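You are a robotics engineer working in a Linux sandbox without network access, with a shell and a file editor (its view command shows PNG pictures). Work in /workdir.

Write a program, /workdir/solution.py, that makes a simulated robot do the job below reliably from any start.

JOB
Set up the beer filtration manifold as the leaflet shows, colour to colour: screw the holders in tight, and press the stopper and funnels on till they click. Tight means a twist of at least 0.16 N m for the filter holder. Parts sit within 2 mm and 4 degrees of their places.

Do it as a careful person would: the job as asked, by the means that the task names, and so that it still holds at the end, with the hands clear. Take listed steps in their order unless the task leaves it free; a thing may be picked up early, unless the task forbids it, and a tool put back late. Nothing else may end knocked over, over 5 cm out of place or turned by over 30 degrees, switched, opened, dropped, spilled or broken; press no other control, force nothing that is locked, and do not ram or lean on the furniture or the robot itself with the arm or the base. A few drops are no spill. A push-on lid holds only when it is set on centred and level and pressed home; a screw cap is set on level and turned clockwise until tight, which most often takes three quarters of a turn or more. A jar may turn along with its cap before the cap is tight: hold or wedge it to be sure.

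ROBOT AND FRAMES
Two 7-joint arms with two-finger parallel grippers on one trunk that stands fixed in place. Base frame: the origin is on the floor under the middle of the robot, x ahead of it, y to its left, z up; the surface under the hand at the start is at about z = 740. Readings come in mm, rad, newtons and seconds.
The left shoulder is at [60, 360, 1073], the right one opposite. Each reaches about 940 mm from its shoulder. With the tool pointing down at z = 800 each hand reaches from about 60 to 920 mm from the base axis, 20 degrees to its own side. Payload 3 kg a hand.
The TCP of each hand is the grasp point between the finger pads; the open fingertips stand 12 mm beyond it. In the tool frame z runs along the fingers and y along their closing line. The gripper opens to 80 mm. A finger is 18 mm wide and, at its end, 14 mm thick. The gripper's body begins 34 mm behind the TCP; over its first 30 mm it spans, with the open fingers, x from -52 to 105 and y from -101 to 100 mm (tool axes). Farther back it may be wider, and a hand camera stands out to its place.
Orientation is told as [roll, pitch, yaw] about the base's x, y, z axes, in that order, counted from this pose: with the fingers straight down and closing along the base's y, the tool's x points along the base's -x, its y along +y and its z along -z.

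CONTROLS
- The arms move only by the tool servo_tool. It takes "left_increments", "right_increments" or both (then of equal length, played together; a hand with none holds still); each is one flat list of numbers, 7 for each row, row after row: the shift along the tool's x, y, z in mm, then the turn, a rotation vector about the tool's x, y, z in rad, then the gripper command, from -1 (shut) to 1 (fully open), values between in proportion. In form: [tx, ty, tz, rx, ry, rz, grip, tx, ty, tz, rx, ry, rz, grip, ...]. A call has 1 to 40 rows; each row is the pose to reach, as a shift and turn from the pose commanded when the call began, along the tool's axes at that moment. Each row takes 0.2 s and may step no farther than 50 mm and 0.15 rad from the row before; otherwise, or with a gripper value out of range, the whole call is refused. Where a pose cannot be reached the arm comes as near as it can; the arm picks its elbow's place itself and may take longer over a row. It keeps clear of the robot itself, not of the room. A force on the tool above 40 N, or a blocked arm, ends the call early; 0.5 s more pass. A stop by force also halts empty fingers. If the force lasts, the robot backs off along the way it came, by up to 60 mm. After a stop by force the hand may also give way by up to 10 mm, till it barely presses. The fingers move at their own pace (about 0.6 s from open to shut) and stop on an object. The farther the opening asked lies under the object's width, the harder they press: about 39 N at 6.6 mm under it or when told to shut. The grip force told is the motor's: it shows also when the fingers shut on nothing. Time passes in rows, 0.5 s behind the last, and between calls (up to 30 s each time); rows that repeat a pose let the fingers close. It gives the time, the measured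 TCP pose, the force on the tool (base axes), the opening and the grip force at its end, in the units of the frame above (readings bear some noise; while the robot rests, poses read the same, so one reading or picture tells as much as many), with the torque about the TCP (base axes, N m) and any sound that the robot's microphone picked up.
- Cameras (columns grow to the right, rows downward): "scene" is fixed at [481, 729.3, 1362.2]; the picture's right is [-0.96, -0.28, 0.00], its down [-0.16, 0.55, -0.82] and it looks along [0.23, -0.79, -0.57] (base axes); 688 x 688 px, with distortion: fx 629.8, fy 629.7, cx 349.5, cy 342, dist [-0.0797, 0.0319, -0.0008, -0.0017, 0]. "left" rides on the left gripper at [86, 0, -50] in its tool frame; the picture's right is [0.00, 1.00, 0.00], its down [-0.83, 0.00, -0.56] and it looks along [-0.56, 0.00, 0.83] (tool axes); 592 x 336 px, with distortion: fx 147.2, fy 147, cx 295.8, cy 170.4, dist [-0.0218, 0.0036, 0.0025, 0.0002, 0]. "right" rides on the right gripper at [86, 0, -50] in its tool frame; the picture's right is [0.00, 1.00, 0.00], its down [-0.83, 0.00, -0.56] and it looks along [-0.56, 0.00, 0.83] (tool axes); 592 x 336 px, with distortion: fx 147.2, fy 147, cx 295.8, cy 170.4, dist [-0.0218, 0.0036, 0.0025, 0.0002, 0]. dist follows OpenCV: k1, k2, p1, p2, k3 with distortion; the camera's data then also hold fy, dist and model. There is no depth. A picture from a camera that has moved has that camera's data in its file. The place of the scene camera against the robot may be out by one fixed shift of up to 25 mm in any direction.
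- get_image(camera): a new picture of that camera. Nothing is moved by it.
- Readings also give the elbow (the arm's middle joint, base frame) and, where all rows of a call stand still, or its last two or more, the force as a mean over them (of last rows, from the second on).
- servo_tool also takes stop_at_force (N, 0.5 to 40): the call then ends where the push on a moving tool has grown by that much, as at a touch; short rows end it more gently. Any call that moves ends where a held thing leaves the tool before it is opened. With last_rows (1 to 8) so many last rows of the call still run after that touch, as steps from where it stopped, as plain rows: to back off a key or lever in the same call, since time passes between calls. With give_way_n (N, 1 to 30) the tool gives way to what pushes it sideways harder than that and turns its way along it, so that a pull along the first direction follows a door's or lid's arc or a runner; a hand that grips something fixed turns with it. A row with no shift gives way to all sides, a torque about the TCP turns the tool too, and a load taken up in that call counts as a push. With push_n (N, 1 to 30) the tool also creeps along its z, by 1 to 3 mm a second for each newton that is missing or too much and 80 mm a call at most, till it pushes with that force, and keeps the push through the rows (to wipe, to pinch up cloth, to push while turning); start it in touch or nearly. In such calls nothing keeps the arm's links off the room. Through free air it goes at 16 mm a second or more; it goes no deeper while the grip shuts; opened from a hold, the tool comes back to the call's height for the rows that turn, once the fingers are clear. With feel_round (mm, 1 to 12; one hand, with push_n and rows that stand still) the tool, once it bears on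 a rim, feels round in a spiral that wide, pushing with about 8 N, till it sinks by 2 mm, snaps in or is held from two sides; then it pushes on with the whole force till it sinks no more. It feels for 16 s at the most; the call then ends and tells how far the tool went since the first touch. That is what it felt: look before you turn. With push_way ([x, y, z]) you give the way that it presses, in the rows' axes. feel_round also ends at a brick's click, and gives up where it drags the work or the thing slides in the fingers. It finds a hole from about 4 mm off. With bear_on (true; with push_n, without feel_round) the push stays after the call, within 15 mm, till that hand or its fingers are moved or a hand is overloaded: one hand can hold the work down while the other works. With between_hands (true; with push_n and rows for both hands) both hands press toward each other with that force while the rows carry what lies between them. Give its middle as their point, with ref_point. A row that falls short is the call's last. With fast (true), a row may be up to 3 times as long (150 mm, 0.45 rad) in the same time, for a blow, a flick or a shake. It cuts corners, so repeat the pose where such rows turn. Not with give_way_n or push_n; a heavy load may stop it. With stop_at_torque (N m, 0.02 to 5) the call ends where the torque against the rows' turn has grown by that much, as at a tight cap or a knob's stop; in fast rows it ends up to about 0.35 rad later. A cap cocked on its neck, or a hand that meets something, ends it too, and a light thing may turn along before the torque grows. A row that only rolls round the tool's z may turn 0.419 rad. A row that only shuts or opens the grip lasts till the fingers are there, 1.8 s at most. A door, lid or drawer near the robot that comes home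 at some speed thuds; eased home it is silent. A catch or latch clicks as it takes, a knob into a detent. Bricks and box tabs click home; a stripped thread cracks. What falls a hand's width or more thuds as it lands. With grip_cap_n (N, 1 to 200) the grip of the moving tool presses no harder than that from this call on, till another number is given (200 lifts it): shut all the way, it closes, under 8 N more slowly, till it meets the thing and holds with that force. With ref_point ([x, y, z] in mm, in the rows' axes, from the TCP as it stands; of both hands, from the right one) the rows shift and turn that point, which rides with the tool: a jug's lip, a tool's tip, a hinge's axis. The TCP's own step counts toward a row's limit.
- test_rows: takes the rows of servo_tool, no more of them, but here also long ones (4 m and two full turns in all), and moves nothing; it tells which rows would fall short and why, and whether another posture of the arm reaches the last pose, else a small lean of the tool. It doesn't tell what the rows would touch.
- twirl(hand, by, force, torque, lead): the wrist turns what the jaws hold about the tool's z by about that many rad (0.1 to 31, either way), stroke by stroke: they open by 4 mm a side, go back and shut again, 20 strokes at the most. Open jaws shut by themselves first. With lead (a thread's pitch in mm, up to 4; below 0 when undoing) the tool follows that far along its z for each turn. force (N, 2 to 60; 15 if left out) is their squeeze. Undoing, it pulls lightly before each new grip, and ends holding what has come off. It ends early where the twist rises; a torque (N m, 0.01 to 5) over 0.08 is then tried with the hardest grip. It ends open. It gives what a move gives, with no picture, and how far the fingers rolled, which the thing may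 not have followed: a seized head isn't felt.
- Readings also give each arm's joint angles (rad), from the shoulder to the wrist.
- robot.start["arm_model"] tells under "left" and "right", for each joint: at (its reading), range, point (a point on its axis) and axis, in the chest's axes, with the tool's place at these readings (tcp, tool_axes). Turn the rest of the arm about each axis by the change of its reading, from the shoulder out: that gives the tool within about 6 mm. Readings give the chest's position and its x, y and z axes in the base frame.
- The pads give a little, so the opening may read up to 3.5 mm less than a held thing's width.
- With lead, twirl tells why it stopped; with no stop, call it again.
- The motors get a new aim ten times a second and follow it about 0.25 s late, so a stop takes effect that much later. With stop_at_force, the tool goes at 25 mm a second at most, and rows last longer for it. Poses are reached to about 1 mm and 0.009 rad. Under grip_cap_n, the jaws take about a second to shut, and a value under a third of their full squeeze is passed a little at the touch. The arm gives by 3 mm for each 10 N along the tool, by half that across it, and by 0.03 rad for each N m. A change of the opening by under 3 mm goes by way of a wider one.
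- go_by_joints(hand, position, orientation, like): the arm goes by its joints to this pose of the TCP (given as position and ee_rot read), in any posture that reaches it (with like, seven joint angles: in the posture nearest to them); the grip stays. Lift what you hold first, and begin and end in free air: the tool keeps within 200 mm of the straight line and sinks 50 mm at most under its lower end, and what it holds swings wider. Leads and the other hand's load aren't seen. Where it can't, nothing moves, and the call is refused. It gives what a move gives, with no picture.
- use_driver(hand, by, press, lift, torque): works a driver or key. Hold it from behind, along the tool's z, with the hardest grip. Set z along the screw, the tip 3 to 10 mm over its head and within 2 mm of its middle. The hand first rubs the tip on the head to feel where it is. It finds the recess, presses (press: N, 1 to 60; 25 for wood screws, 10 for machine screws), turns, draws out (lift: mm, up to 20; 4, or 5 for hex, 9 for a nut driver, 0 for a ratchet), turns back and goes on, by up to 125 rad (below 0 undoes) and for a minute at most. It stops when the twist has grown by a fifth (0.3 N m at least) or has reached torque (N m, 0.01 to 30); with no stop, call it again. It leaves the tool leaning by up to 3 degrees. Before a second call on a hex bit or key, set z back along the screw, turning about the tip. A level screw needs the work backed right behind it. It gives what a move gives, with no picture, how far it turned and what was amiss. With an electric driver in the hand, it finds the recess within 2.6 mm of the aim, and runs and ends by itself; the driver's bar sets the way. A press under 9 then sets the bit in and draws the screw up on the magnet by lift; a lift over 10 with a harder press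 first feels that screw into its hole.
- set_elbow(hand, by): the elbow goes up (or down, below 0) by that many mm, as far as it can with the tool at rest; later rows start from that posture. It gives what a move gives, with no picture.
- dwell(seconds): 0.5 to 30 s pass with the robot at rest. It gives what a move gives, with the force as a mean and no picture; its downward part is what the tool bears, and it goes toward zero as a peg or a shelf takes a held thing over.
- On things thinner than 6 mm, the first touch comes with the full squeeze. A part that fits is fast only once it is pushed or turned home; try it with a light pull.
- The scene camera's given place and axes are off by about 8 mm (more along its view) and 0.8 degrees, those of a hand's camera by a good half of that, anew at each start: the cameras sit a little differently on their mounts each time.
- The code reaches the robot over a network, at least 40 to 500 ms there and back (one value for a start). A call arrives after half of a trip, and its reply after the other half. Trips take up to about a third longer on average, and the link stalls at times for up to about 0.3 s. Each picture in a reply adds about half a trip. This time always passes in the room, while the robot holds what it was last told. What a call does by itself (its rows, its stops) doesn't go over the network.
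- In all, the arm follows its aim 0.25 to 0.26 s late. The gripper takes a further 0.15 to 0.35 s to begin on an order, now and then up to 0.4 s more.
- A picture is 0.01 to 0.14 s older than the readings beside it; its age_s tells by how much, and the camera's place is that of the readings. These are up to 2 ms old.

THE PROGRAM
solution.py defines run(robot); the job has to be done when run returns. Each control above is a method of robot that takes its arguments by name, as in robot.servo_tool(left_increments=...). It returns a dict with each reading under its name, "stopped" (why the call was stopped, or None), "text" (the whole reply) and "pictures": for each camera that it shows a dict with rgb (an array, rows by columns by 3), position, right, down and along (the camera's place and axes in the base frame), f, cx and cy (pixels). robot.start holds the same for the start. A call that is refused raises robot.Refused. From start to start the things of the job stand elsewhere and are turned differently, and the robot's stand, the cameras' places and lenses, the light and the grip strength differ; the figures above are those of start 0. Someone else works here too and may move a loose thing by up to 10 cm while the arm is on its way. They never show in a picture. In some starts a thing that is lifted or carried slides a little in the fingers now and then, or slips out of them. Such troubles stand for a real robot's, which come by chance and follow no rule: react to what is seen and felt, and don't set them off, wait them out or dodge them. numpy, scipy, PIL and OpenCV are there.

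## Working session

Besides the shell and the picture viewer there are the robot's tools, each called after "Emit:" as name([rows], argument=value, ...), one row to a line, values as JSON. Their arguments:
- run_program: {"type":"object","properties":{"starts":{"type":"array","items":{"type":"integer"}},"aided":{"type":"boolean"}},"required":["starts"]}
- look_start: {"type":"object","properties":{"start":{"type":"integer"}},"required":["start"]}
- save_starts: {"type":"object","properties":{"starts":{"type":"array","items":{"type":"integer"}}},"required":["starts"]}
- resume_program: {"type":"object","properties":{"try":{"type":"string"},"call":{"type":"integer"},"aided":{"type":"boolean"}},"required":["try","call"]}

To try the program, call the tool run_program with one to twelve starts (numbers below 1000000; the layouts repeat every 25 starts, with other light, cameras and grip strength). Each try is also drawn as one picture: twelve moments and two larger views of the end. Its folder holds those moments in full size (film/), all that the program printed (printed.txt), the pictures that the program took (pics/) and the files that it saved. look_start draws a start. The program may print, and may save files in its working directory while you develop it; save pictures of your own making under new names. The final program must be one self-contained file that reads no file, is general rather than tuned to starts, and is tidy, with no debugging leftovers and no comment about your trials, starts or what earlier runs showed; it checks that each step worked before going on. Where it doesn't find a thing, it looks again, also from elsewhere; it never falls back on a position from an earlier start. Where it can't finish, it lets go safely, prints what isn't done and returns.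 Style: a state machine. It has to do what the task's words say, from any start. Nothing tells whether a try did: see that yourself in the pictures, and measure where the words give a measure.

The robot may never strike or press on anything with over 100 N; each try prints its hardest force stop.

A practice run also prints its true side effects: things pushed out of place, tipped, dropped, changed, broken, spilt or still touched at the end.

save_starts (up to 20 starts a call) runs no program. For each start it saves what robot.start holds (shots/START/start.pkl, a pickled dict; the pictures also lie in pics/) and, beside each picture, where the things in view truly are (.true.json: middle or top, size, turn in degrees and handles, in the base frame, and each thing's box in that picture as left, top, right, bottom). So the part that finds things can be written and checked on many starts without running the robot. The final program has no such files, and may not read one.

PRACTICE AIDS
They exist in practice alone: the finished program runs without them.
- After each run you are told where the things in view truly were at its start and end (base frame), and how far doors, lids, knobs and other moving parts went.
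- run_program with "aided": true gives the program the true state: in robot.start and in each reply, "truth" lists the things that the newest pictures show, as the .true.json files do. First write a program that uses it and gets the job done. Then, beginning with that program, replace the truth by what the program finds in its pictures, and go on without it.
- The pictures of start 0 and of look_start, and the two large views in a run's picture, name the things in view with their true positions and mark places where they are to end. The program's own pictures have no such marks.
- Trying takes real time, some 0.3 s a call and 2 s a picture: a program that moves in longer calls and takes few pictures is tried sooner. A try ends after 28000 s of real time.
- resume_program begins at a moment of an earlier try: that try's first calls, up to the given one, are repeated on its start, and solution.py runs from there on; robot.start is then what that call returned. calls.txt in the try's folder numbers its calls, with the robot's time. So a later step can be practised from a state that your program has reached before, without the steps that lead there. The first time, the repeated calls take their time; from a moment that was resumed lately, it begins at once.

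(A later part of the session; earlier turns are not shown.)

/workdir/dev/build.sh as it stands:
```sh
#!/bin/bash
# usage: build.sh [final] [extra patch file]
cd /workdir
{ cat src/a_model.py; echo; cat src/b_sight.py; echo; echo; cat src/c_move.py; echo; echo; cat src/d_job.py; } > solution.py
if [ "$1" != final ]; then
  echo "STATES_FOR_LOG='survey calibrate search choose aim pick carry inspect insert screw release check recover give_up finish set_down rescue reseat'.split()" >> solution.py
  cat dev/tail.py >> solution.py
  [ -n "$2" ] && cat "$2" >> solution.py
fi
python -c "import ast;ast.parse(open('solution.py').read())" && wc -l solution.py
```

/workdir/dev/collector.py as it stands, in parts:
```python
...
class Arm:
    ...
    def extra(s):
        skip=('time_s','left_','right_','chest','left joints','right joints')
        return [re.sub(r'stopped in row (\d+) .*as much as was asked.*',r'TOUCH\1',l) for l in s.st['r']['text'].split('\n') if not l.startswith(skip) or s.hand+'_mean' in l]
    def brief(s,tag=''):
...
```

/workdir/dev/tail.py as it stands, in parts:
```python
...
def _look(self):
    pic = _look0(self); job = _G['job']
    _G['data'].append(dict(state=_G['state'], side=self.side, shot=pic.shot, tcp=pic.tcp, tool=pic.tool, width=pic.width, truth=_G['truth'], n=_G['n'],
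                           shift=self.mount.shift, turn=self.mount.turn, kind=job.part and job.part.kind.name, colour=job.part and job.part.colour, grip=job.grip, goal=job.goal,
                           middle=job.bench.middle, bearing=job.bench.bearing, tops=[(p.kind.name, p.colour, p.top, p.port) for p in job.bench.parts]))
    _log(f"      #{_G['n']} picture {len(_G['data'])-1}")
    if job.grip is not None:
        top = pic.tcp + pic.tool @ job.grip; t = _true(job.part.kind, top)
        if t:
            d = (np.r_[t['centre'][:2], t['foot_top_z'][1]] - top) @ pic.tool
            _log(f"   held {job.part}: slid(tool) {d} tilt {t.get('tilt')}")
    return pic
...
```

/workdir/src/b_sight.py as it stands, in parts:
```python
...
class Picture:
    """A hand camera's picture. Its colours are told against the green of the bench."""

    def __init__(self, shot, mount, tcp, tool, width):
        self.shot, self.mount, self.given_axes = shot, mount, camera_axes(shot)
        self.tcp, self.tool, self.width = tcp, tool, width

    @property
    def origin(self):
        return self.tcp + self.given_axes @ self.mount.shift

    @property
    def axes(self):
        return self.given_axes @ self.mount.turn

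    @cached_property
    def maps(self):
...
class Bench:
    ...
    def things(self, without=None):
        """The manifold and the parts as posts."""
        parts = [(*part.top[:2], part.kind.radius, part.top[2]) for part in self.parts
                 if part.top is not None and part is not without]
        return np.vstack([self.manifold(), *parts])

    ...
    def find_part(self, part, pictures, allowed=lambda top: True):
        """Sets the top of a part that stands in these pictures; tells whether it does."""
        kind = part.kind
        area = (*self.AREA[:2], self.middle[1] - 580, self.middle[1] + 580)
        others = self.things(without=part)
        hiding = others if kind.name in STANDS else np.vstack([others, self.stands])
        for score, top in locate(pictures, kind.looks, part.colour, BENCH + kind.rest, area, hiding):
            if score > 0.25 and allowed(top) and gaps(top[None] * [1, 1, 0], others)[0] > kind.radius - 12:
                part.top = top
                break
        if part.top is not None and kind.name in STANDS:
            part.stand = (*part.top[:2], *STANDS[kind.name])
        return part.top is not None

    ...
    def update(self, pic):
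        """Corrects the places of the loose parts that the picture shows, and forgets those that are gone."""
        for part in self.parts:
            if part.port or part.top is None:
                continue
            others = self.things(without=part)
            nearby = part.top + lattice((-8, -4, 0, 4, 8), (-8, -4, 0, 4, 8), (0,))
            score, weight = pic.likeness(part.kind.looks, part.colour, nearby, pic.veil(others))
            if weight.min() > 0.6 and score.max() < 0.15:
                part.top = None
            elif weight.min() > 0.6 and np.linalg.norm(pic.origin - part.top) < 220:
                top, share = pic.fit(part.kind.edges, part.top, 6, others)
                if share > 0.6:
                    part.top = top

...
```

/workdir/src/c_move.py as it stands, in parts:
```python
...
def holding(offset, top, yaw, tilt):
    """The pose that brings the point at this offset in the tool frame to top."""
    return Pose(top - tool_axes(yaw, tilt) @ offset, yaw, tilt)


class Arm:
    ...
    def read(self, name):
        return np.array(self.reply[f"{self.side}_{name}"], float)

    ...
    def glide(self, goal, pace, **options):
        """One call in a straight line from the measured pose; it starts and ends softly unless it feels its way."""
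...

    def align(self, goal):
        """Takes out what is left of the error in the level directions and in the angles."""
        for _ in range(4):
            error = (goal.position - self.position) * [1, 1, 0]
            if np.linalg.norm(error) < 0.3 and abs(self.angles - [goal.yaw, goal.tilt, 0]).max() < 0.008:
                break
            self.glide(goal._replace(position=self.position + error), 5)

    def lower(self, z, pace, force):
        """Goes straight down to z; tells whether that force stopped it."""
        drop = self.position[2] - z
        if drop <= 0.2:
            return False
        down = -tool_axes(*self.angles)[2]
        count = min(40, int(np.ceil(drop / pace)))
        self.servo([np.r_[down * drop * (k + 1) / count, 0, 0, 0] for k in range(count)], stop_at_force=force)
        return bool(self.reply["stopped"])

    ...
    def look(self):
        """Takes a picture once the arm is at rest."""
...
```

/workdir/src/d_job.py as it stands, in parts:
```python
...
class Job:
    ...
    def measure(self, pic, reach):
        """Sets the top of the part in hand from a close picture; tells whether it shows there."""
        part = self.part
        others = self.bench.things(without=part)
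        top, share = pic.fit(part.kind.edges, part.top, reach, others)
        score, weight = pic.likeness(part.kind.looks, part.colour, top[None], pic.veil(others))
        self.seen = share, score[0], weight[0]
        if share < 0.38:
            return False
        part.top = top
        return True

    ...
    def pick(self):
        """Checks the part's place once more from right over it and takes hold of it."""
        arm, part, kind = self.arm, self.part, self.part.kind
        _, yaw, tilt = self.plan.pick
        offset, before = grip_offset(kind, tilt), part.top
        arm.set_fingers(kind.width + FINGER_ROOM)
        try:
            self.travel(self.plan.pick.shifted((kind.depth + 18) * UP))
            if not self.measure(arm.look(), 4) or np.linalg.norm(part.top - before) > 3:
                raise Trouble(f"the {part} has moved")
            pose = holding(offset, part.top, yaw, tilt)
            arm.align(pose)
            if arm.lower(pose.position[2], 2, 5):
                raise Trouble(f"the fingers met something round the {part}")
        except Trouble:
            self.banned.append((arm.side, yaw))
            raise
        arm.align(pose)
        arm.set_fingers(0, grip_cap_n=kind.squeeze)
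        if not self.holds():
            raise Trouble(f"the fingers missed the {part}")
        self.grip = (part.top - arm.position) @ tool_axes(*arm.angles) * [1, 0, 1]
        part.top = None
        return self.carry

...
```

View /workdir/runs/012_start0/film.png

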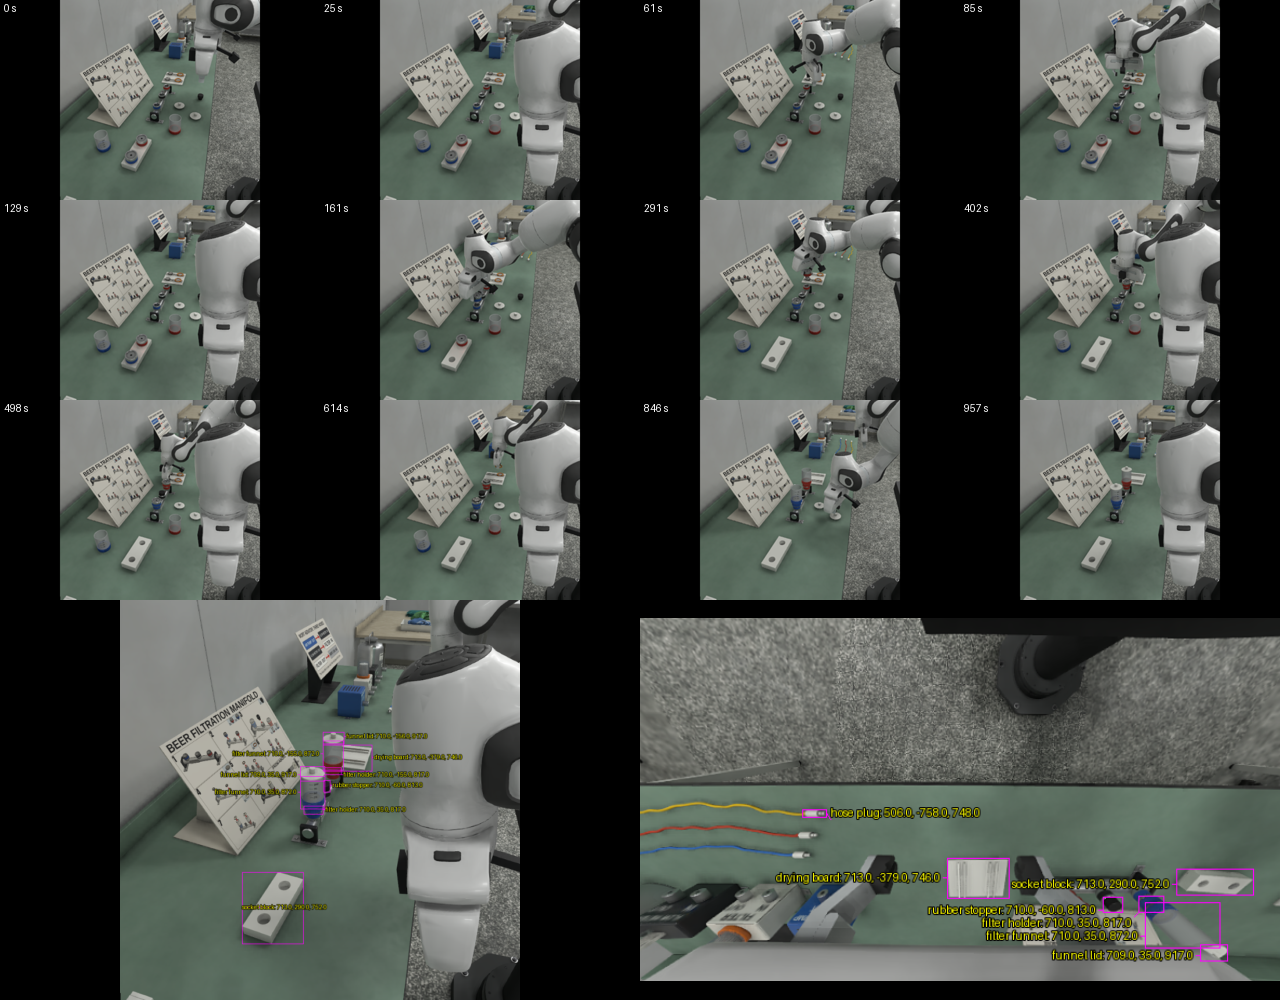

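```bash
cd /workdir && awk '/^\[(insert|screw|release)/{p=1} /^\[(check|choose|aim)/{p=0} p' runs/012_start0/log.txt | sed 's/stopped in row/STOP/; s/(.* hand): the force on the tool changed by as much as was asked; the commanded pose now lies on the row.s line, as far along[a-z ]*//' | cut -c1-250 | sed 's/^ *//' | head -120
```

```text
[insert] t161 #92 blue holder blue left
#93 t162 servo l n1  p[709.9  35.2 865.6] r[0.003, 0.002, -0.305] F[ 0.2 -0.5 -1.4] w45.5  
#94 t163 servo l n1  p[710.   34.2 866.3] r[0.003, 0.002, -0.305] F[ 0.5 -0.5 -0.8] w45.5  
#95 t164 servo l n1  p[709.6  34.5 865.6] r[-0.004, -0.002, -0.297] F[-0.8  0.4 -1.4] w45.5  
#96 t164 servo l n1  p[709.5  35.6 865.2] r[-0.004, -0.002, -0.306] F[-0.6  0.2 -1.2] w45.5  
#97 t166 servo l n3 {'stop_at_force': 4} p[709.7  34.7 857.8] r[-0.004, -0.004, -0.306] F[ 0.8  0.5 -1.5] w45.5  
#98 t170 servo l n37 {'stop_at_force': 6} p[710.4  34.3 849.2] r[0.004, -0.005, -0.304] F[1.8 0.9 0.6] w45.5 STOP 18 
[screw] t170 #98 blue holder blue left
#99 t203 twirl l n1 {'by': 10, 'force': 20, 'torque': 0.22, 'lead': 3} p[710.4  34.5 846.5] r[0.0, 0.004, 2.262] F[0.1 0.1 0.2] w69.8  ['fingers rolled: 10.001']
#100 t204 servo l n1  p[709.1  34.9 847.7] r[0.0, 0.004, 2.262] F[ 0.3  0.2 -0.9] w69.8  
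#101 t204 servo l n1  p[709.4  35.2 847.6] r[-0.003, -0.005, 2.264] F[ 0.  -0.9 -0.4] w69.8  
#102 t206 servo l n5 {'stop_at_force': 5} p[710.3  35.5 839.5] r[-0.003, -0.005, 2.262] F[-0.1  0.   0. ] w69.8  
#103 t245 twirl l n1 {'by': 10, 'force': 20, 'torque': 0.22, 'lead': 3} p[710.5  35.4 836.1] r[-0.003, 0.004, -3.028] F[-0.2 -0.7 -0.1] w69.8 the twist at the wrist rose to the torque asked for ['fingers rolled: 5.603']
[release] t245 #103 blue holder blue left
#104 t247 servo l n3  p[710.5  35.4 836.1] r[-0.003, 0.004, -3.028] F[ 0.9 -0.5  0.4] w59.2  
#105 t249 servo l n8  p[710.2  34.7 867.1] r[-0.003, 0.004, -3.028] F[-0.4 -0.3  0.1] w59.2  
[insert] t296 #137 red holder red left
#138 t297 servo l n1  p[ 711.5 -155.5  866.7] r[0.003, -0.201, -0.51] F[ 0.   0.4 -1.7] w45.5  
#139 t298 servo l n3 {'stop_at_force': 4} p[ 710.5 -156.1  860.4] r[0.003, -0.201, -0.51] F[-0.6 -0.3 -1.5] w45.5  
#140 t299 servo l n1  p[ 711.9 -154.7  860. ] r[0.003, -0.201, -0.51] F[ 1.5 -0.6 -1.2] w45.5  
#141 t300 servo l n1  p[ 711.3 -156.4  861.2] r[-0.005, -0.199, -0.508] F[-0.6  0.3 -0.8] w45.5  
#142 t300 servo l n1  p[ 712.1 -154.9  860.6] r[-0.004, -0.199, -0.508] F[-0.5  0.  -1.6] w45.5  
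#143 t301 servo l n1  p[ 710.9 -155.4  860.8] r[0.003, -0.206, -0.51] F[ 0.2 -0.4 -1.6] w45.5  
#144 t307 servo l n38 {'stop_at_force': 6} p[ 711.2 -155.5  846.2] r[0.002, -0.213, -0.51] F[ 0.8  0.1 -1.5] w45.5 STOP 26 
[screw] t307 #144 red holder red left
#145 t309 servo l n3  p[ 710.  -155.1  846.5] r[0.002, -0.199, -0.51] F[-1.   1.   0.3] w59.6  
#146 t311 servo l n8  p[ 710.7 -155.2  876.3] r[0.002, -0.199, -0.51] F[-1.  -0.1  0.4] w59.6  
#147 t316 servo l n21  p[419.9 429.7 998.5] r[-0.002, 0.197, -0.005] F[-0.1  0.1  0.1] w59.6  
#148 t317 servo r n3  p[ 420.3 -427.2 1000.1] r[-0.002, 0.203, 0.005] F[-0.2  0.4 -0.1] w59.8  
#149 t321 servo r n15  p[ 711.5 -154.   875.2] r[0.005, 0.001, 0.147] F[ 0.  -0.5 -0.6] w59.8  
#150 t322 servo r n1  p[ 710.8 -155.3  876.2] r[-0.003, 0.0, 0.147] F[ 0.4  0.4 -0.1] w59.8  
#151 t323 servo r n1  p[ 709.7 -154.4  876.5] r[-0.004, -0.001, 0.138] F[-0.2  0.   0.4] w59.8  
#152 t324 servo r n1  p[ 710.4 -156.5  876.4] r[0.005, 0.0, 0.147] F[-0.1 -1.1 -0.4] w59.8  
#153 t324 servo r n1  p[ 709.7 -154.5  877.4] r[-0.004, -0.002, 0.146] F[0.2 0.2 0.5] w59.8  
#154 t329 servo r n18 {'stop_at_force': 5} p[ 710.6 -154.8  841.4] r[-0.004, 0.0, 0.146] F[0.4 0.2 0.2] w59.8  
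#155 t372 twirl r n1 {'by': 10, 'force': 20, 'torque': 0.22, 'lead': 3} p[ 709.6 -154.8  836.8] r[-0.012, 0.003, -0.441] F[-0.7  0.   0.6] w69.8  ['fingers rolled: 10.001']
#156 t373 servo r n1  p[ 710.8 -156.3  836.6] r[0.003, -0.002, -0.441] F[ 0.5  0.6 -0.2] w69.8  
#157 t374 servo r n1  p[ 708.8 -153.3  836.7] r[0.003, -0.002, -0.441] F[-0.3  0.   0.3] w69.8  
#158 t374 servo r n1  p[ 710.7 -155.3  835.6] r[-0.008, 0.0, -0.442] F[ 0.  -0.7  0.4] w69.8  
#159 t376 servo r n1  p[ 710.5 -155.6  835.6] r[0.003, 0.0, -0.442] F[-0.8  1.8 -0.1] w69.8  
#160 t402 twirl r n1 {'by': 10, 'force': 20, 'torque': 0.22, 'lead': 3} p[ 710.3 -154.5  834.6] r[0.005, 0.002, 1.264] F[-0.1  0.8 -0.5] w69.0 the twist at the wrist rose to the torque asked for ['fingers rolled: 2.391']
[release] t402 #160 red holder red right
#161 t404 servo r n3  p[ 710.3 -154.5  834.6] r[0.005, 0.002, 1.264] F[-0.2  0.3  0.4] w59.8  
#162 t406 servo r n8  p[ 711.1 -154.5  865.2] r[0.005, 0.002, 1.264] F[ 0.6 -0.6 -0.2] w59.8  
[insert] t445 #191 stopper black right
#192 t446 servo r n1  p[708.3 -60.5 852.8] r[-0.004, 0.002, 0.274] F[-0.1 -0.1 -0.3] w30.5  
#193 t447 servo r n1  p[709.2 -60.  852.1] r[-0.003, -0.007, 0.274] F[ 0.6 -0.5  0.6] w30.5  
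#194 t448 servo r n1  p[709.2 -60.  851.9] r[0.006, 0.002, 0.274] F[-1.   0.6 -0.4] w30.5  
#195 t449 servo r n1  p[709.3 -60.2 852. ] r[-0.003, 0.002, 0.274] F[0.2 0.2 0.2] w30.5  
#196 t450 servo r n3 {'stop_at_force': 4} p[708.1 -59.4 844.1] r[-0.003, 0.002, 0.274] F[0.8 0.  0. ] w30.5  
#197 t451 servo r n1  p[708.5 -60.7 844.2] r[-0.003, 0.002, 0.274] F[-0.4  0.   0.1] w30.5  
#198 t452 servo r n1  p[709.3 -60.4 844.2] r[0.005, 0.002, 0.265] F[-1.3 -0.6 -1.2] w30.5  
#199 t452 servo r n1  p[708.9 -59.6 843.9] r[-0.003, -0.007, 0.274] F[-0.3 -0.3 -0.8] w30.5  
#200 t453 servo r n1  p[709.5 -60.4 844.4] r[-0.004, 0.001, 0.274] F[ 0.2  0.4 -0.7] w30.5  
#201 t462 servo r n38 {'stop_at_force': 22} p[709.4 -60.  827.2] r[-0.002, 0.0, 0.272] F[-6.9 -4.3 14.2] w30.4  ['heard: snap']
[release] t462 #201 stopper black right
#202 t464 servo r n3  p[709.4 -60.  827.2] r[0.0, 0.001, 0.272] F[-0.1 -0.6  0.5] w45.6  
#203 t466 servo r n8  p[709.8 -59.9 845.5] r[0.0, 0.001, 0.272] F[-0.6  0.   0.2] w45.6  
#204 t468 servo r n6  p[708.5 -59.3 853.9] r[0.0, 0.001, 0.272] F[0.5 0.1 1.1] w45.6  
[insert] t507 #231 disc blue right
#232 t508 servo r n1  p[708.2  35.4 866.7] r[0.0, 0.006, 0.227] F[-0.5 -0.2  0. ] w33.5  
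#233 t509 servo r n1  p[708.5  35.5 866.6] r[0.0, 0.004, 0.227] F[-0.2  0.1 -1. ] w33.5  
#234 t509 servo r n1  p[709.3  34.6 865.7] r[0.0, -0.005, 0.227] F[ 0.5  0.5 -1.4] w33.5  
#235 t510 servo r n1  p[709.2  33.6 865.3] r[0.0, -0.003, 0.227] F[-0.8 -0.3 -0.2] w33.5  
#236 t512 servo r n3 {'stop_at_force': 4} p[709.5  33.7 858.4] r[0.0, -0.005, 0.227] F[-0.3  0.6 -0.6] w33.5  
#237 t512 servo r n1  p[708.6  34.8 858.6] r[0.0, 0.005, 0.227] F[-0.2 -0.7 -0.2] w33.5  
#238 t516 servo r n14 {'stop_at_force': 4} p[709.2  35.3 853.2] r[0.0, 0.004, 0.227] F[ 0.3  0.1 -0.1] w33.5 STOP 12 
[release] t516 #238 disc blue right
#239 t517 servo r n3  p[708.   35.  853.1] r[0.0, 0.004, 0.227] F[-0.2  0.6  0.2] w49.0  
#240 t519 servo r n7  p[709.4  34.1 871.1] r[0.0, 0.004, 0.227] F[ 0.3 -0.4  0.5] w49.0  
[insert] t564 #272 disc red right
#273 t565 servo r n1  p[ 709.9 -154.   867.1] r[0.002, 0.005, 0.148] F[-0.1 -0.6  0.2] w33.6  
#274 t566 servo r n1  p[ 711.5 -155.7  868.3] r[0.004, -0.004, 0.148] F[-0.8 -0.6 -0.1] w33.6  
#275 t567 servo r n1  p[ 710.2 -155.9  866.9] r[-0.007, 0.005, 0.149] F[ 1.   0.7 -0.5] w33.6  
#276 t568 servo r n1  p[ 709.8 -154.2  867.4] r[0.003, -0.004, 0.14] F[-1.2  0.6  0.7] w33.6  
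#277 t569 servo r n4 {'stop_at_force': 4} p[ 709.5 -154.4  858.5] r[0.003, -0.004, 0.14] F[ 0.1  0.2 -0.8] w33.6  
#278 t570 servo r n1  p[ 710.  -155.3  858.4] r[0.003, -0.004, 0.14] F[-0.1  0.4 -0.2] w33.6  
#279 t571 servo r n1  p[ 711.3 -154.8  858.4] r[-0.007, 0.005, 0.148] F[ 0.1  0.6 -0.8] w33.6  
#280 t572 servo r n1  p[ 709.7 -153.8  858. ] r[0.003, -0.003, 0.148] F[-0.3 -0.2 -0.5] w33.6  
#281 t572 servo r n1  p[ 710.4 -156.4  858.5] r[0.002, 0.005, 0.148] F[ 0.4 -0.6 -0.3] w33.6  
#282 t575 servo r n14 {'stop_at_force': 4} p[ 710.2 -155.5  853.1] r[0.002, 0.005, 0.148] F[-0.6  0.4  0.7] w33.4 STOP 11 
[release] t575 #282 disc red right
#283 t577 servo r n3  p[ 710.5 -156.1  853.1] r[0.002, 0.005, 0.148] F[-0.6  0.7  0.2] w48.8  
#284 t579 servo r n7  p[ 711.2 -156.3  872.1] r[0.002, 0.005, 0.148] F[ 0.4 -0.2 -0.1] w48.8  
[insert] t618 #312 gasket blue right
#313 t620 servo r n1  p[710.   34.7 868.4] r[-0.007, 0.0, 0.227] F[-0.4  0.3 -1.1] w44.7  
#314 t620 servo r n1  p[710.7  35.2 868.3] r[0.002, 0.0, 0.227] F[-0.6 -0.5 -0.2] w44.7  
#315 t621 servo r n1  p[710.8  35.  868.2] r[0.002, 0.0, 0.227] F[-0.1  0.  -0.6] w44.7  
#316 t622 servo r n1  p[709.9  35.6 868.6] r[0.002, -0.002, 0.227] F[-0.5 -0.5  0.5] w44.7  
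#317 t623 servo r n3 {'stop_at_force': 4} p[710.1  35.1 861. ] r[0.002, 0.0, 0.227] F[ 0.2  0.1 -0.4] w44.7  
#318 t627 servo r n16 {'stop_at_force': 4} p[710.   35.9 853.6] r[0.0, 0.0, 0.227] F[0.  0.1 0. ] w44.7 STOP 14 
[release] t627 #318 gasket blue right
#319 t628 servo r n3  p[710.   35.9 853.6] r[0.002, 0.0, 0.227] F[-1.1 -0.6 -0.5] w58.7  
#320 t630 servo r n7  p[710.3  34.6 873.6] r[0.002, 0.0, 0.227] F[ 0.4  0.9 -0.4] w58.7  
[insert] t674 #350 gasket red right
#351 t675 servo r n1  p[ 711.3 -155.1  870. ] r[0.0, -0.002, 0.148] F[0.4 0.2 0.2] w44.1  
#352 t676 servo r n1  p[ 710.1 -154.4  870.1] r[-0.002, 0.007, 0.138] F[-0.1  0.2 -0.3] w44.1  
#353 t677 servo r n1  p[ 710.7 -156.7  870.4] r[-0.002, -0.002, 0.147] F[-0.8 -0.4  0.8] w44.1  
#354 t678 servo r n1  p[ 710.4 -155.   869.7] r[-0.002, -0.002, 0.147] F[-0.9  0.   0.1] w44.1  
#355 t679 servo r n3 {'stop_at_force': 4} p[ 710.7 -153.4  861. ] r[-0.002, -0.002, 0.147] F[0.3 0.2 0.2] w44.1  
#356 t680 servo r n1  p[ 710.2 -155.   861.5] r[-0.002, -0.002, 0.147] F[ 0.5 -0.2  0.5] w44.1  
#357 t680 servo r n1  p[ 711.5 -155.6  861.5] r[-0.002, -0.002, 0.147] F[-0.3 -0.2  0.5] w44.1  
#358 t681 servo r n1  p[ 710.2 -154.8  861.3] r[0.009, 0.0, 0.138] F[-0.4  1.3 -0.6] w44.1  
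#359 t682 servo r n1  p[ 711.1 -154.1  861.4] r[-0.002, 0.007, 0.147] F[ 0.3 -0.2  0. ] w44.1  
#360 t686 servo r n17 {'stop_at_force': 4} p[ 711.6 -155.1  853.4] r[-0.003, 0.007, 0.147] F[-0.3 -1.   0.4] w44.1 STOP 17 
[release] t686 #360 gasket red right
#361 t688 servo r n3  p[ 711.6 -155.1  853.4] r[-0.003, 0.007, 0.147] F[ 0.  -0.7  0.2] w59.4  
#362 t690 servo r n7  p[ 712.3 -155.4  871.6] r[-0.002, 0.007, 0.147] F[ 0.1 -0.6 -0.4] w59.4  
[insert] t734 #389 blue funnel blue left
#390 t735 servo l n1  p[710.   34.1 932.1] r[0.0, -0.098, -0.298] F[ 0.7 -0.3  0. ] w51.7  
#391 t736 servo l n1  p[710.6  36.1 931.5] r[0.0, -0.098, -0.307] F[ 0.5 -0.5 -1.5] w51.7  
#392 t737 servo l n1  p[709.6  34.9 930.2] r[0.005, -0.105, -0.309] F[-0.4  0.4 -0.8] w51.7  
#393 t738 servo l n1  p[710.2  33.9 931.3] r[0.0, -0.098, -0.298] F[0.1 0.1 0. ] w51.7  
#394 t739 servo l n3 {'stop_at_force': 4} p[708.9  35.5 922. ] r[0.0, -0.098, -0.298] F[-0.7 -0.3  0.5] w51.7  
#395 t740 servo l n1  p[710.2  34.  922.3] r[0.0, -0.098, -0.307] F[ 0.7 -0.5 -0.1] w51.7  
#396 t741 servo l n1  p[709.7  33.9 922.2] r[0.0, -0.098, -0.307] F[0.8 0.3 0.1] w51.7  
#397 t742 servo l n1  p[710.6  35.4 921.9] r[0.0, -0.098, -0.307] F[-0.6 -1.2 -0.7] w51.7  
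#398 t742 servo l n1  p[709.5  34.7 922.3] r[0.006, -0.106, -0.299] F[ 0.6  0.7 -0.1] w51.7  
#399 t750 servo l n34 {'stop_at_force': 22} p[711.3  34.8 907.3] r[0.002, -0.108, -0.3] F[ 0.  -0.8 12.2] w51.7  ['heard: snap']
[release] t750 #399 blue funnel blue left
```

```bash
cd /workdir && python - <<'EOF'
p='src/c_move.py'; s=open(p).read()
old=s[s.index('    def align(self, goal):'):s.index('    def lower(self')]
new='''    def align(self, goal):
        """Takes out the error in the level directions and in the angles; the last bit by halves, as the joints have play."""
        for count in range(4):
            now = self.pose
            error = (goal.position - now.position) * [1, 1, 0]
            if np.linalg.norm(error) < 0.6 and abs(self.angles - [goal.yaw, goal.tilt, 0]).max() < 0.012:
                break
            self.glide(goal._replace(position=now.position + error * (0.5 if np.linalg.norm(error) < 1.5 else 0.8)), 5)

'''
s=s.replace(old,new).replace("for count in range(4):\n            now = self.pose\n            error","for _ in range(4):\n            now = self.pose\n            error")
open(p,'w').write(s)
p='src/b_sight.py'; s=open(p).read()
s=s.replace('''    @property
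    def stands(self):''','''    def beside(self, part):
        """The things that might hide the part: those that aren't under it."""
        posts = self.things(without=part)
        under = (np.linalg.norm(posts[:, :2] - part.top[:2], axis=1) < 5) | (posts[:, 3] < part.top[2] - 10)
        return posts[~under]

    @property
    def stands(self):''')
s=s.replace('''            others = self.things(without=part)
            nearby''','''            others = self.beside(part)
            nearby''')
open(p,'w').write(s)
p='src/d_job.py'; s=open(p).read()
s=s.replace('''        others = self.bench.things(without=part)
        top, share''','''        others = self.bench.beside(part)
        top, share''')
s=s.replace('''            pose = holding(offset, part.top, yaw, tilt)
            arm.align(pose)''','''            part.top = 0.7 * before + 0.3 * part.top
            pose = holding(offset, part.top, yaw, tilt)
            arm.align(pose)''')
s=s.replace('''        part.top = None
        return self.carry''','''        part.top = None
        arm.look()
        return self.carry''')
open(p,'w').write(s)
EOF
dev/build.sh dev
```

```text
1072 solution.py
```

Emit:
run_program(starts=[1,2,3,4,5,6,7,9], aided=true)

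```text
start 1: the program ran to its end; ended at 965 s after 519 calls; force stops 0; side effects: none; picture: runs/013_start1/film.png
truly, at the start (base frame, mm): sintered disc middle [452.0, -185.0, 757.0], turned -88.0 degrees; gasket ring middle [382.0, -187.0, 755.0], turned -88.0 degrees; funnel lid middle [275.0, 22.0, 752.0], turned 62.0 degrees; sintered disc middle [455.0, -268.0, 757.0], turned -88.0 degrees; gasket ring middle [385.0, -271.0, 755.0], turned -88.0 degrees; funnel lid middle [293.0, -172.0, 752.0], turned 18.0 degrees; filter holder middle [471.0, 382.0, 769.0], turned -68.0 degrees; filter funnel middle [396.0, 147.0, 779.0], turned 144.0 degrees; filter holder middle [505.0, 298.0, 769.0], turned -68.0 degrees; filter funnel middle [378.0, 276.0, 779.0], turned -27.0 degrees; rubber stopper middle [411.0, -79.0, 755.0], turned -127.0 degrees; drying board middle [418.0, -228.0, 746.0], turned -88.0 degrees; socket block middle [488.0, 340.0, 752.0], turned -68.0 degrees; manifold leaflet middle [769.0, 154.0, 873.0], turned -84.0 degrees
truly, at the end (base frame, mm): funnel lid middle [509.0, -56.0, 917.0], turned 68.0 degrees; funnel lid middle [510.0, 135.0, 917.0], turned 18.0 degrees; filter holder middle [510.0, 135.0, 817.0], turned -80.0 degrees; filter funnel middle [510.0, 135.0, 872.0], turned 140.0 degrees; filter holder middle [510.0, -55.0, 817.0], turned -70.0 degrees; filter funnel middle [510.0, -55.0, 872.0], turned -45.0 degrees; rubber stopper middle [510.0, 40.0, 813.0], turned -124.0 degrees; socket block middle [488.0, 340.0, 752.0], turned -68.0 degrees; drying board middle [418.0, -228.0, 746.0], turned -88.0 degrees; hose plug middle [306.0, -658.0, 748.0], turned 0.0 degrees; hose plug middle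 [366.0, -698.0, 748.0], turned 0.0 degrees
aim: the disc isn't where it was
aim: the disc isn't where it was
aim: the disc isn't where it was
aim: the disc isn't where it was
aim: the disc isn't where it was
aim: the disc isn't where it was
The manifold is set up.

start 2: the program ran to its end; ended at 951 s after 454 calls; force stops 0; side effects: none; picture: runs/013_start2/film.png
truly, at the start (base frame, mm): sintered disc middle [830.0, -245.0, 757.0], turned -121.0 degrees; gasket ring middle [770.0, -209.0, 755.0], turned -121.0 degrees; funnel lid middle [600.0, 114.0, 752.0], turned -101.0 degrees; sintered disc middle [786.0, -317.0, 757.0], turned -121.0 degrees; gasket ring middle [726.0, -280.0, 755.0], turned -121.0 degrees; funnel lid middle [514.0, -241.0, 752.0], turned -65.0 degrees; filter holder middle [673.0, 408.0, 769.0], turned -69.0 degrees; filter funnel middle [496.0, 3.0, 779.0], turned 57.0 degrees; filter holder middle [705.0, 324.0, 769.0], turned -69.0 degrees; filter funnel middle [752.0, -3.0, 779.0], turned -54.0 degrees; rubber stopper middle [444.0, 81.0, 755.0], turned 97.0 degrees; socket block middle [689.0, 366.0, 752.0], turned -69.0 degrees; drying board middle [778.0, -263.0, 746.0], turned -121.0 degrees; air filter middle [515.0, 645.0, 769.0], turned -90.0 degrees; stirrer motor middle [630.0, 670.0, 778.0], turned -90.0 degrees; sparger tube middle [735.0, 695.0, 829.0], turned -90.0 degrees
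truly, at the end (base frame, mm): funnel lid middle [660.0, -55.0, 917.0], turned -102.0 degrees; funnel lid middle [659.0, 136.0, 917.0], turned -53.0 degrees; filter holder middle [660.0, 135.0, 817.0], turned -74.0 degrees; filter funnel middle [660.0, 135.0, 872.0], turned 67.0 degrees; filter holder middle [660.0, -55.0, 817.0], turned -74.0 degrees; filter funnel middle [660.0, -55.0, 872.0], turned -55.0 degrees; rubber stopper middle [660.0, 40.0, 813.0], turned 105.0 degrees; hose plug middle [456.0, -658.0, 748.0], turned 0.0 degrees; air filter middle [515.0, 700.0, 769.0], turned -90.0 degrees; socket block middle [689.0, 366.0, 752.0], turned -69.0 degrees; hose plug middle [516.0, -698.0, 748.0], turned 0.0 degrees; stirrer motor middle [630.0, 670.0, 778.0], turned -90.0 degrees; spacer sleeve middle [515.0, 745.0, 762.0], turned -90.0 degrees; peg board middle [515.0, 770.0, 749.0], turned -90.0 degrees
The manifold is set up.

start 3: the program ran to its end; ended at 789 s after 448 calls; force stops 0; side effects: none; picture: runs/013_start3/film.png
truly, at the start (base frame, mm): sintered disc middle [738.0, -247.0, 757.0], turned -123.0 degrees; gasket ring middle [679.0, -209.0, 755.0], turned -123.0 degrees; funnel lid middle [313.0, -51.0, 752.0], turned 147.0 degrees; sintered disc middle [692.0, -318.0, 757.0], turned -123.0 degrees; gasket ring middle [633.0, -280.0, 755.0], turned -123.0 degrees; funnel lid middle [464.0, -264.0, 752.0], turned -163.0 degrees; filter holder middle [662.0, 343.0, 769.0], turned -106.0 degrees; filter funnel middle [459.0, 360.0, 779.0], turned 19.0 degrees; filter holder middle [637.0, 257.0, 769.0], turned -106.0 degrees; filter funnel middle [623.0, -52.0, 779.0], turned -55.0 degrees; rubber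 stopper middle [668.0, 151.0, 755.0], turned -21.0 degrees; drying board middle [685.0, -264.0, 746.0], turned -123.0 degrees; socket block middle [650.0, 300.0, 752.0], turned -106.0 degrees
truly, at the end (base frame, mm): sintered disc middle [560.0, -56.0, 841.0], turned -110.0 degrees; gasket ring middle [560.0, -55.0, 843.0], turned -115.0 degrees; funnel lid middle [560.0, -55.0, 917.0], turned 136.0 degrees; sintered disc middle [560.0, 135.0, 841.0], turned -100.0 degrees; funnel lid middle [560.0, 134.0, 917.0], turned -141.0 degrees; filter holder middle [560.0, 135.0, 817.0], turned -114.0 degrees; filter funnel middle [560.0, 135.0, 872.0], turned 3.0 degrees; filter holder middle [560.0, -55.0, 817.0], turned -121.0 degrees; filter funnel middle [560.0, -55.0, 872.0], turned -52.0 degrees; rubber stopper middle [560.0, 40.0, 813.0], turned -16.0 degrees; air filter middle [415.0, 645.0, 769.0], turned -90.0 degrees; stirrer motor middle [530.0, 670.0, 778.0], turned -90.0 degrees; hose plug middle [356.0, -658.0, 748.0], turned 0.0 degrees; air filter middle [415.0, 700.0, 769.0], turned -90.0 degrees; socket block middle [650.0, 300.0, 752.0], turned -106.0 degrees; sparger tube middle [635.0, 695.0, 829.0], turned -90.0 degrees
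The manifold is set up.

start 4: the program ran to its end; ended at 881 s after 502 calls; force stops 0; side effects: none; picture: runs/013_start4/film.png
truly, at the start (base frame, mm): sintered disc middle [715.0, -195.0, 757.0], turned -82.0 degrees; gasket ring middle [646.0, -205.0, 755.0], turned -82.0 degrees; funnel lid middle [522.0, -104.0, 752.0], turned 71.0 degrees; sintered disc middle [727.0, -279.0, 757.0], turned -82.0 degrees; gasket ring middle [658.0, -288.0, 755.0], turned -82.0 degrees; funnel lid middle [406.0, -165.0, 752.0], turned -112.0 degrees; filter holder middle [559.0, 302.0, 769.0], turned -122.0 degrees; filter funnel middle [673.0, 127.0, 779.0], turned -4.0 degrees; filter holder middle [511.0, 226.0, 769.0], turned -122.0 degrees; filter funnel middle [476.0, 12.0, 779.0], turned 7.0 degrees; rubber stopper middle [444.0, -62.0, 755.0], turned -104.0 degrees; socket block middle [535.0, 264.0, 752.0], turned -122.0 degrees; drying board middle [687.0, -242.0, 746.0], turned -82.0 degrees
truly, at the end (base frame, mm): sintered disc middle [610.0, -5.0, 841.0], turned -73.0 degrees; funnel lid middle [610.0, -6.0, 917.0], turned 71.0 degrees; filter holder middle [610.0, 185.0, 817.0], turned -114.0 degrees; filter funnel middle [610.0, 185.0, 872.0], turned -1.0 degrees; filter holder middle [610.0, -5.0, 817.0], turned -122.0 degrees; filter funnel middle [610.0, -5.0, 872.0], turned 13.0 degrees; rubber stopper middle [610.0, 90.0, 813.0], turned -112.0 degrees; hose plug middle [406.0, -608.0, 748.0], turned 0.0 degrees; socket block middle [535.0, 264.0, 752.0], turned -122.0 degrees; hose plug middle [466.0, -648.0, 748.0], turned 0.0 degrees; air filter middle [465.0, 695.0, 769.0], turned -90.0 degrees; stirrer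 motor middle [580.0, 720.0, 778.0], turned -90.0 degrees; air filter middle [465.0, 750.0, 769.0], turned -90.0 degrees; drying board middle [687.0, -242.0, 746.0], turned -82.0 degrees; sparger tube middle [685.0, 745.0, 829.0], turned -90.0 degrees
aim: the disc isn't where it was
The manifold is set up.

start 5: the program ran to its end; ended at 739 s after 385 calls; force stops 0; side effects: none; picture: runs/013_start5/film.png
truly, at the start (base frame, mm): sintered disc middle [714.0, -211.0, 757.0], turned -81.0 degrees; gasket ring middle [645.0, -223.0, 755.0], turned -81.0 degrees; funnel lid middle [468.0, -163.0, 752.0], turned 121.0 degrees; sintered disc middle [727.0, -294.0, 757.0], turned -81.0 degrees; gasket ring middle [658.0, -305.0, 755.0], turned -81.0 degrees; funnel lid middle [521.0, -289.0, 752.0], turned -25.0 degrees; filter holder middle [549.0, 390.0, 769.0], turned -84.0 degrees; filter funnel middle [566.0, 28.0, 779.0], turned -155.0 degrees; filter holder middle [557.0, 300.0, 769.0], turned -84.0 degrees; filter funnel middle [721.0, 4.0, 779.0], turned -161.0 degrees; rubber stopper middle [406.0, 226.0, 755.0], turned -157.0 degrees; socket block middle [553.0, 345.0, 752.0], turned -84.0 degrees; drying board middle [686.0, -258.0, 746.0], turned -81.0 degrees; manifold leaflet middle [922.0, -30.0, 873.0], turned -90.0 degrees; air filter middle [465.0, 645.0, 769.0], turned -90.0 degrees; stirrer motor middle [580.0, 670.0, 778.0], turned -90.0 degrees
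truly, at the end (base frame, mm): sintered disc middle [714.0, -211.0, 757.0], turned -81.0 degrees; gasket ring middle [645.0, -223.0, 755.0], turned -81.0 degrees; funnel lid middle [468.0, -163.0, 752.0], turned 121.0 degrees; sintered disc middle [610.0, 135.0, 841.0], turned -62.0 degrees; gasket ring middle [658.0, -305.0, 755.0], turned -81.0 degrees; funnel lid middle [521.0, -289.0, 752.0], turned -25.0 degrees; filter holder middle [610.0, 135.0, 817.0], turned -94.0 degrees; filter funnel middle [566.0, 28.0, 779.0], turned -155.0 degrees; filter holder middle [610.0, -55.0, 817.0], turned -96.0 degrees; filter funnel middle [721.0, 4.0, 779.0], turned -161.0 degrees; rubber stopper middle [610.0, 40.0, 813.0], turned -147.0 degrees; drying board middle [686.0, -258.0, 746.0], turned -81.0 degrees; manifold leaflet middle [922.0, -30.0, 873.0], turned -90.0 degrees; socket block middle [553.0, 345.0, 752.0], turned -84.0 degrees
aim: the stopper isn't where it was
aim: the disc isn't where it was
aim: the disc isn't where it was
aim: the disc isn't where it was
aim: the disc isn't where it was
aim: the disc isn't where it was
aim: the disc isn't where it was
aim: the disc isn't where it was
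aim: the disc isn't where it was
aim: the disc isn't where it was
aim: the disc isn't where it was
aim: the disc isn't where it was
Not done: disc at the red port, gasket at the blue port, gasket at the red port, funnel at the blue port, funnel at the red port, lid at the blue port, lid at the red port

start 6: the program ran to its end; ended at 876 s after 441 calls; force stops 0; side effects: none; picture: runs/013_start6/film.png
truly, at the start (base frame, mm): sintered disc middle [506.0, -278.0, 757.0], turned -77.0 degrees; gasket ring middle [437.0, -294.0, 755.0], turned -77.0 degrees; funnel lid middle [448.0, -532.0, 752.0], turned -147.0 degrees; sintered disc middle [524.0, -360.0, 757.0], turned -77.0 degrees; gasket ring middle [456.0, -375.0, 755.0], turned -77.0 degrees; funnel lid middle [467.0, -97.0, 752.0], turned 159.0 degrees; filter holder middle [640.0, 203.0, 769.0], turned -106.0 degrees; filter funnel middle [348.0, 167.0, 779.0], turned -150.0 degrees; filter holder middle [615.0, 117.0, 769.0], turned -106.0 degrees; filter funnel middle [677.0, 306.0, 779.0], turned -78.0 degrees; rubber stopper middle [355.0, -18.0, 755.0], turned 145.0 degrees; socket block middle [627.0, 160.0, 752.0], turned -106.0 degrees; drying board middle [481.0, -327.0, 746.0], turned -77.0 degrees; manifold leaflet middle [748.0, -177.0, 873.0], turned -78.0 degrees
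truly, at the end (base frame, mm): sintered disc middle [510.0, -155.0, 841.0], turned -100.0 degrees; funnel lid middle [511.0, 35.0, 917.0], turned -109.0 degrees; funnel lid middle [510.0, -155.0, 917.0], turned 178.0 degrees; filter holder middle [510.0, 35.0, 817.0], turned -126.0 degrees; filter funnel middle [510.0, 35.0, 872.0], turned -152.0 degrees; filter holder middle [510.0, -155.0, 817.0], turned -103.0 degrees; filter funnel middle [510.0, -155.0, 872.0], turned -94.0 degrees; rubber stopper middle [510.0, -60.0, 813.0], turned 139.0 degrees; air filter middle [365.0, 545.0, 769.0], turned -90.0 degrees; stirrer motor middle [480.0, 570.0, 778.0], turned -90.0 degrees; sparger tube middle [585.0, 595.0, 829.0], turned -90.0 degrees; drying board middle [481.0, -327.0, 746.0], turned -77.0 degrees; air filter middle [365.0, 600.0, 769.0], turned -90.0 degrees; temperature probe middle [585.0, 645.0, 829.0], turned -90.0 degrees; spacer sleeve middle [365.0, 645.0, 762.0], turned -90.0 degrees; port stopper middle [480.0, 670.0, 772.0], turned -90.0 degrees
The manifold is set up.

start 7: the program ran to its end; ended at 877 s after 411 calls; force stops 0; side effects: none; picture: runs/013_start7/film.png
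truly, at the start (base frame, mm): sintered disc middle [627.0, -288.0, 757.0], turned -81.0 degrees; gasket ring middle [558.0, -299.0, 755.0], turned -81.0 degrees; funnel lid middle [507.0, -10.0, 752.0], turned 169.0 degrees; sintered disc middle [640.0, -371.0, 757.0], turned -81.0 degrees; gasket ring middle [571.0, -382.0, 755.0], turned -81.0 degrees; funnel lid middle [417.0, -377.0, 752.0], turned 38.0 degrees; filter holder middle [652.0, 292.0, 769.0], turned -70.0 degrees; filter funnel middle [398.0, 337.0, 779.0], turned 88.0 degrees; filter holder middle [683.0, 207.0, 769.0], turned -70.0 degrees; filter funnel middle [676.0, -24.0, 779.0], turned -104.0 degrees; rubber stopper middle [417.0, -78.0, 755.0], turned 138.0 degrees; socket block middle [667.0, 250.0, 752.0], turned -70.0 degrees; drying board middle [599.0, -335.0, 746.0], turned -81.0 degrees; manifold leaflet middle [870.0, -53.0, 873.0], turned -83.0 degrees
truly, at the end (base frame, mm): sintered disc middle [610.0, -105.0, 841.0], turned -73.0 degrees; funnel lid middle [610.0, -106.0, 917.0], turned 165.0 degrees; funnel lid middle [609.0, 85.0, 917.0], turned 60.0 degrees; filter holder middle [610.0, 85.0, 817.0], turned -78.0 degrees; filter funnel middle [610.0, 85.0, 872.0], turned 75.0 degrees; filter holder middle [610.0, -105.0, 817.0], turned -83.0 degrees; filter funnel middle [610.0, -105.0, 872.0], turned -121.0 degrees; rubber stopper middle [610.0, -10.0, 813.0], turned 132.0 degrees; air filter middle [465.0, 595.0, 769.0], turned -90.0 degrees; air filter middle [465.0, 650.0, 769.0], turned -90.0 degrees; drying board middle [599.0, -335.0, 746.0], turned -81.0 degrees; stirrer motor middle [580.0, 620.0, 778.0], turned -90.0 degrees; spacer sleeve middle [465.0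, 695.0, 762.0], turned -90.0 degrees; sparger tube middle [685.0, 645.0, 829.0], turned -90.0 degrees; hose plug middle [406.0, -708.0, 748.0], turned 0.0 degrees; peg board middle [465.0, 720.0, 749.0], turned -90.0 degrees
The manifold is set up.

start 9: the program ran to its end; ended at 942 s after 561 calls; force stops 0; side effects: none; picture: runs/013_start9/film.png
truly, at the start (base frame, mm): sintered disc middle [622.0, -308.0, 757.0], turned -71.0 degrees; gasket ring middle [556.0, -331.0, 755.0], turned -71.0 degrees; funnel lid middle [614.0, -37.0, 752.0], turned 17.0 degrees; sintered disc middle [650.0, -387.0, 757.0], turned -71.0 degrees; gasket ring middle [584.0, -410.0, 755.0], turned -71.0 degrees; funnel lid middle [412.0, -384.0, 752.0], turned -146.0 degrees; filter holder middle [608.0, 249.0, 769.0], turned -98.0 degrees; filter funnel middle [457.0, 319.0, 779.0], turned 35.0 degrees; filter holder middle [595.0, 160.0, 769.0], turned -98.0 degrees; filter funnel middle [509.0, 113.0, 780.0], turned 9.0 degrees; rubber stopper middle [386.0, -73.0, 755.0], turned -20.0 degrees; socket block middle [601.0, 205.0, 752.0], turned -98.0 degrees; drying board middle [603.0, -359.0, 746.0], turned -71.0 degrees; manifold leaflet middle [820.0, -33.0, 873.0], turned -93.0 degrees
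truly, at the end (base frame, mm): sintered disc middle [560.0, -155.0, 841.0], turned -63.0 degrees; funnel lid middle [560.0, -156.0, 917.0], turned 19.0 degrees; funnel lid middle [560.0, 36.0, 917.0], turned -125.0 degrees; filter holder middle [560.0, 35.0, 817.0], turned -102.0 degrees; filter funnel middle [560.0, 35.0, 872.0], turned 29.0 degrees; filter holder middle [560.0, -155.0, 817.0], turned -123.0 degrees; filter funnel middle [560.0, -155.0, 872.0], turned 1.0 degrees; rubber stopper middle [560.0, -60.0, 813.0], turned -29.0 degrees; air filter middle [415.0, 545.0, 769.0], turned -90.0 degrees; stirrer motor middle [530.0, 570.0, 778.0], turned -90.0 degrees; air filter middle [415.0, 600.0, 769.0], turned -90.0 degrees; spacer sleeve middle [415.0, 645.0, 762.0], turned -90.0 degrees; drying board middle [603.0, -359.0, 746.0], turned -71.0 degrees; peg board middle [415.0, 670.0, 749.0], turned -90.0 degrees; impeller middle [415.0, 705.0, 755.0], turned -90.0 degrees; socket block middle [601.0, 205.0, 752.0], turned -98.0 degrees
carry: the left arm was stopped: stopped in row 10 (left hand): the held thing left the tool; the commanded pose is now the measured one
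carry: the right arm was stopped: stopped in row 8 (right hand): the held thing left the tool; the commanded pose is now the measured one
The manifold is set up.
```

```bash
cd /workdir && for s in 1 2 3 4 5 6 7 9; do echo "== $s"; grep -E 'held .*slid' runs/013_start$s/log.txt | sed 's/ *held //; s/slid(tool)//' | awk '{printf "%s | ", $0} NR%2==0{print ""}' | awk -F'|' '{print}' | python3 -c "
import sys,re
for l in sys.stdin:
    v=[float(x) for m in re.findall(r'\[(.*?)\]',l) for x in m.split()]
    t=[int(x) for x in re.findall(r'tilt (\d+)',l)]
    if max(map(abs,v))>1.8 or max(t)>2: print('   ',l.strip())
"; done; grep -v '^      #' runs/013_start9/log.txt | cut -c1-200 | grep -B4 -A14 '!!'
```

```text
== 1
== 2
== 3
    gasket:  [ 0.4  0.3 -2. ] tilt 2 | gasket:  [ 0.5 -0.4 -2.2] tilt 3 |
== 4
    lid:  [-0.3  0.4 -1. ] tilt 1 | lid:  [ 0.  -0.2  6.3] tilt 0 |
== 5
== 6
== 7
== 9
    gasket:  [ 0.4 -0.6 -2. ] tilt 2 | gasket:  [-0.2 -0.3 -1.7] tilt 2 |
    red funnel:  [-1.2 -0.9 -3. ] tilt 3 | red funnel:  [-1.2 -1.  -2.8] tilt 3 |
[pick] t239 #111 red holder red left
   measure red holder True moved [ 0.6 -0.1  0. ] seen [0.83, 1.0, 1.0] true-d [-0.6 -0.4] top-d 0.0 tilt 0
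   held red holder: slid(tool) [ 0.3 -0.4  0. ] tilt 0
[carry] t256 #124 red holder red left
   !! Trouble the left arm was stopped: stopped in row 10 (left hand): the held thing left the tool; the commanded pose is now the measured one
[recover] t259 #125 red holder red left
[choose] t263 #129 red holder red left
   plan red holder left c3.1 pick [595.  160.5 789. ] y0.12 t0 place y-0.48
[search] t263 #129 red holder red left
   middle [560.1, -59.94] 0.26 [('red holder', array([596. , 160.1, 792. ])), ('stopper', array([388. , -71.9, 770. ])), ('disc', array([ 620. , -303.9,  760.5])), ('disc', array([ 648. , -379.9,  760
[choose] t294 #152 red holder red left
   plan red holder left c3.1 pick [596.  160.1 789. ] y0.12 t0 place y-0.48
[aim] t294 #152 red holder red left
   measure red holder True moved [-1.5 -0.1  0. ] seen [0.75, 0.27, 0.0] true-d [-0.5 -0. ] top-d 0.0 tilt 0
   plan red holder left c3.1 pick [594.5 160.  789. ] y0.12 t0 place y-0.48
[pick] t300 #158 red holder red left
   measure red holder True moved [0.5 0.2 0. ] seen [0.84, 1.0, 1.0] true-d [-1.  -0.2] top-d 0.0 tilt 0
   held red holder: slid(tool) [ 0.6 -0.   0. ] tilt 0
[carry] t317 #171 red holder red left
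--
[pick] t519 #267 disc red right
   measure disc True moved [ 0.6 -0.1  0. ] seen [0.54, 0.76, 1.0] true-d [-1.  -0.4] top-d -0.5 tilt 0
   held disc: slid(tool) [ 0.5  0.4 -0.5] tilt 0
[carry] t537 #280 disc red right
   !! Trouble the right arm was stopped: stopped in row 8 (right hand): the held thing left the tool; the commanded pose is now the measured one
[recover] t539 #281 disc red right
[choose] t545 #286 disc red right
   plan disc right c0.8 pick [ 622.4 -307.5  768.3] y0.09 t0 place y0.23
[search] t545 #286 disc red right
   middle [560.1, -59.94] 0.26 [('disc', array([ 620. , -303.9,  760.5])), ('gasket', array([ 584.3, -410.1,  758. ])), ('gasket', array([ 556. , -327.9,  758. ])), ('blue funnel', array([456. , 320.1
[choose] t558 #295 disc red right
   plan disc right c0.8 pick [ 620.  -303.9  768.3] y0.10 t0 place y0.23
[aim] t558 #295 disc red right
   measure disc True moved [ 2.4 -3.4  0. ] seen [0.48, 0.76, 1.0] true-d [-0.4  0.3] top-d -0.5 tilt 0
   plan disc right c0.8 pick [ 622.4 -307.3  768.3] y0.09 t0 place y0.23
[pick] t563 #299 disc red right
   measure disc True moved [0.4 0.1 0. ] seen [0.56, 0.81, 1.0] true-d [-0.8  0.2] top-d -0.5 tilt 0
   held disc: slid(tool) [0.5 0.5 0.5] tilt 0
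[carry] t582 #313 disc red right
```

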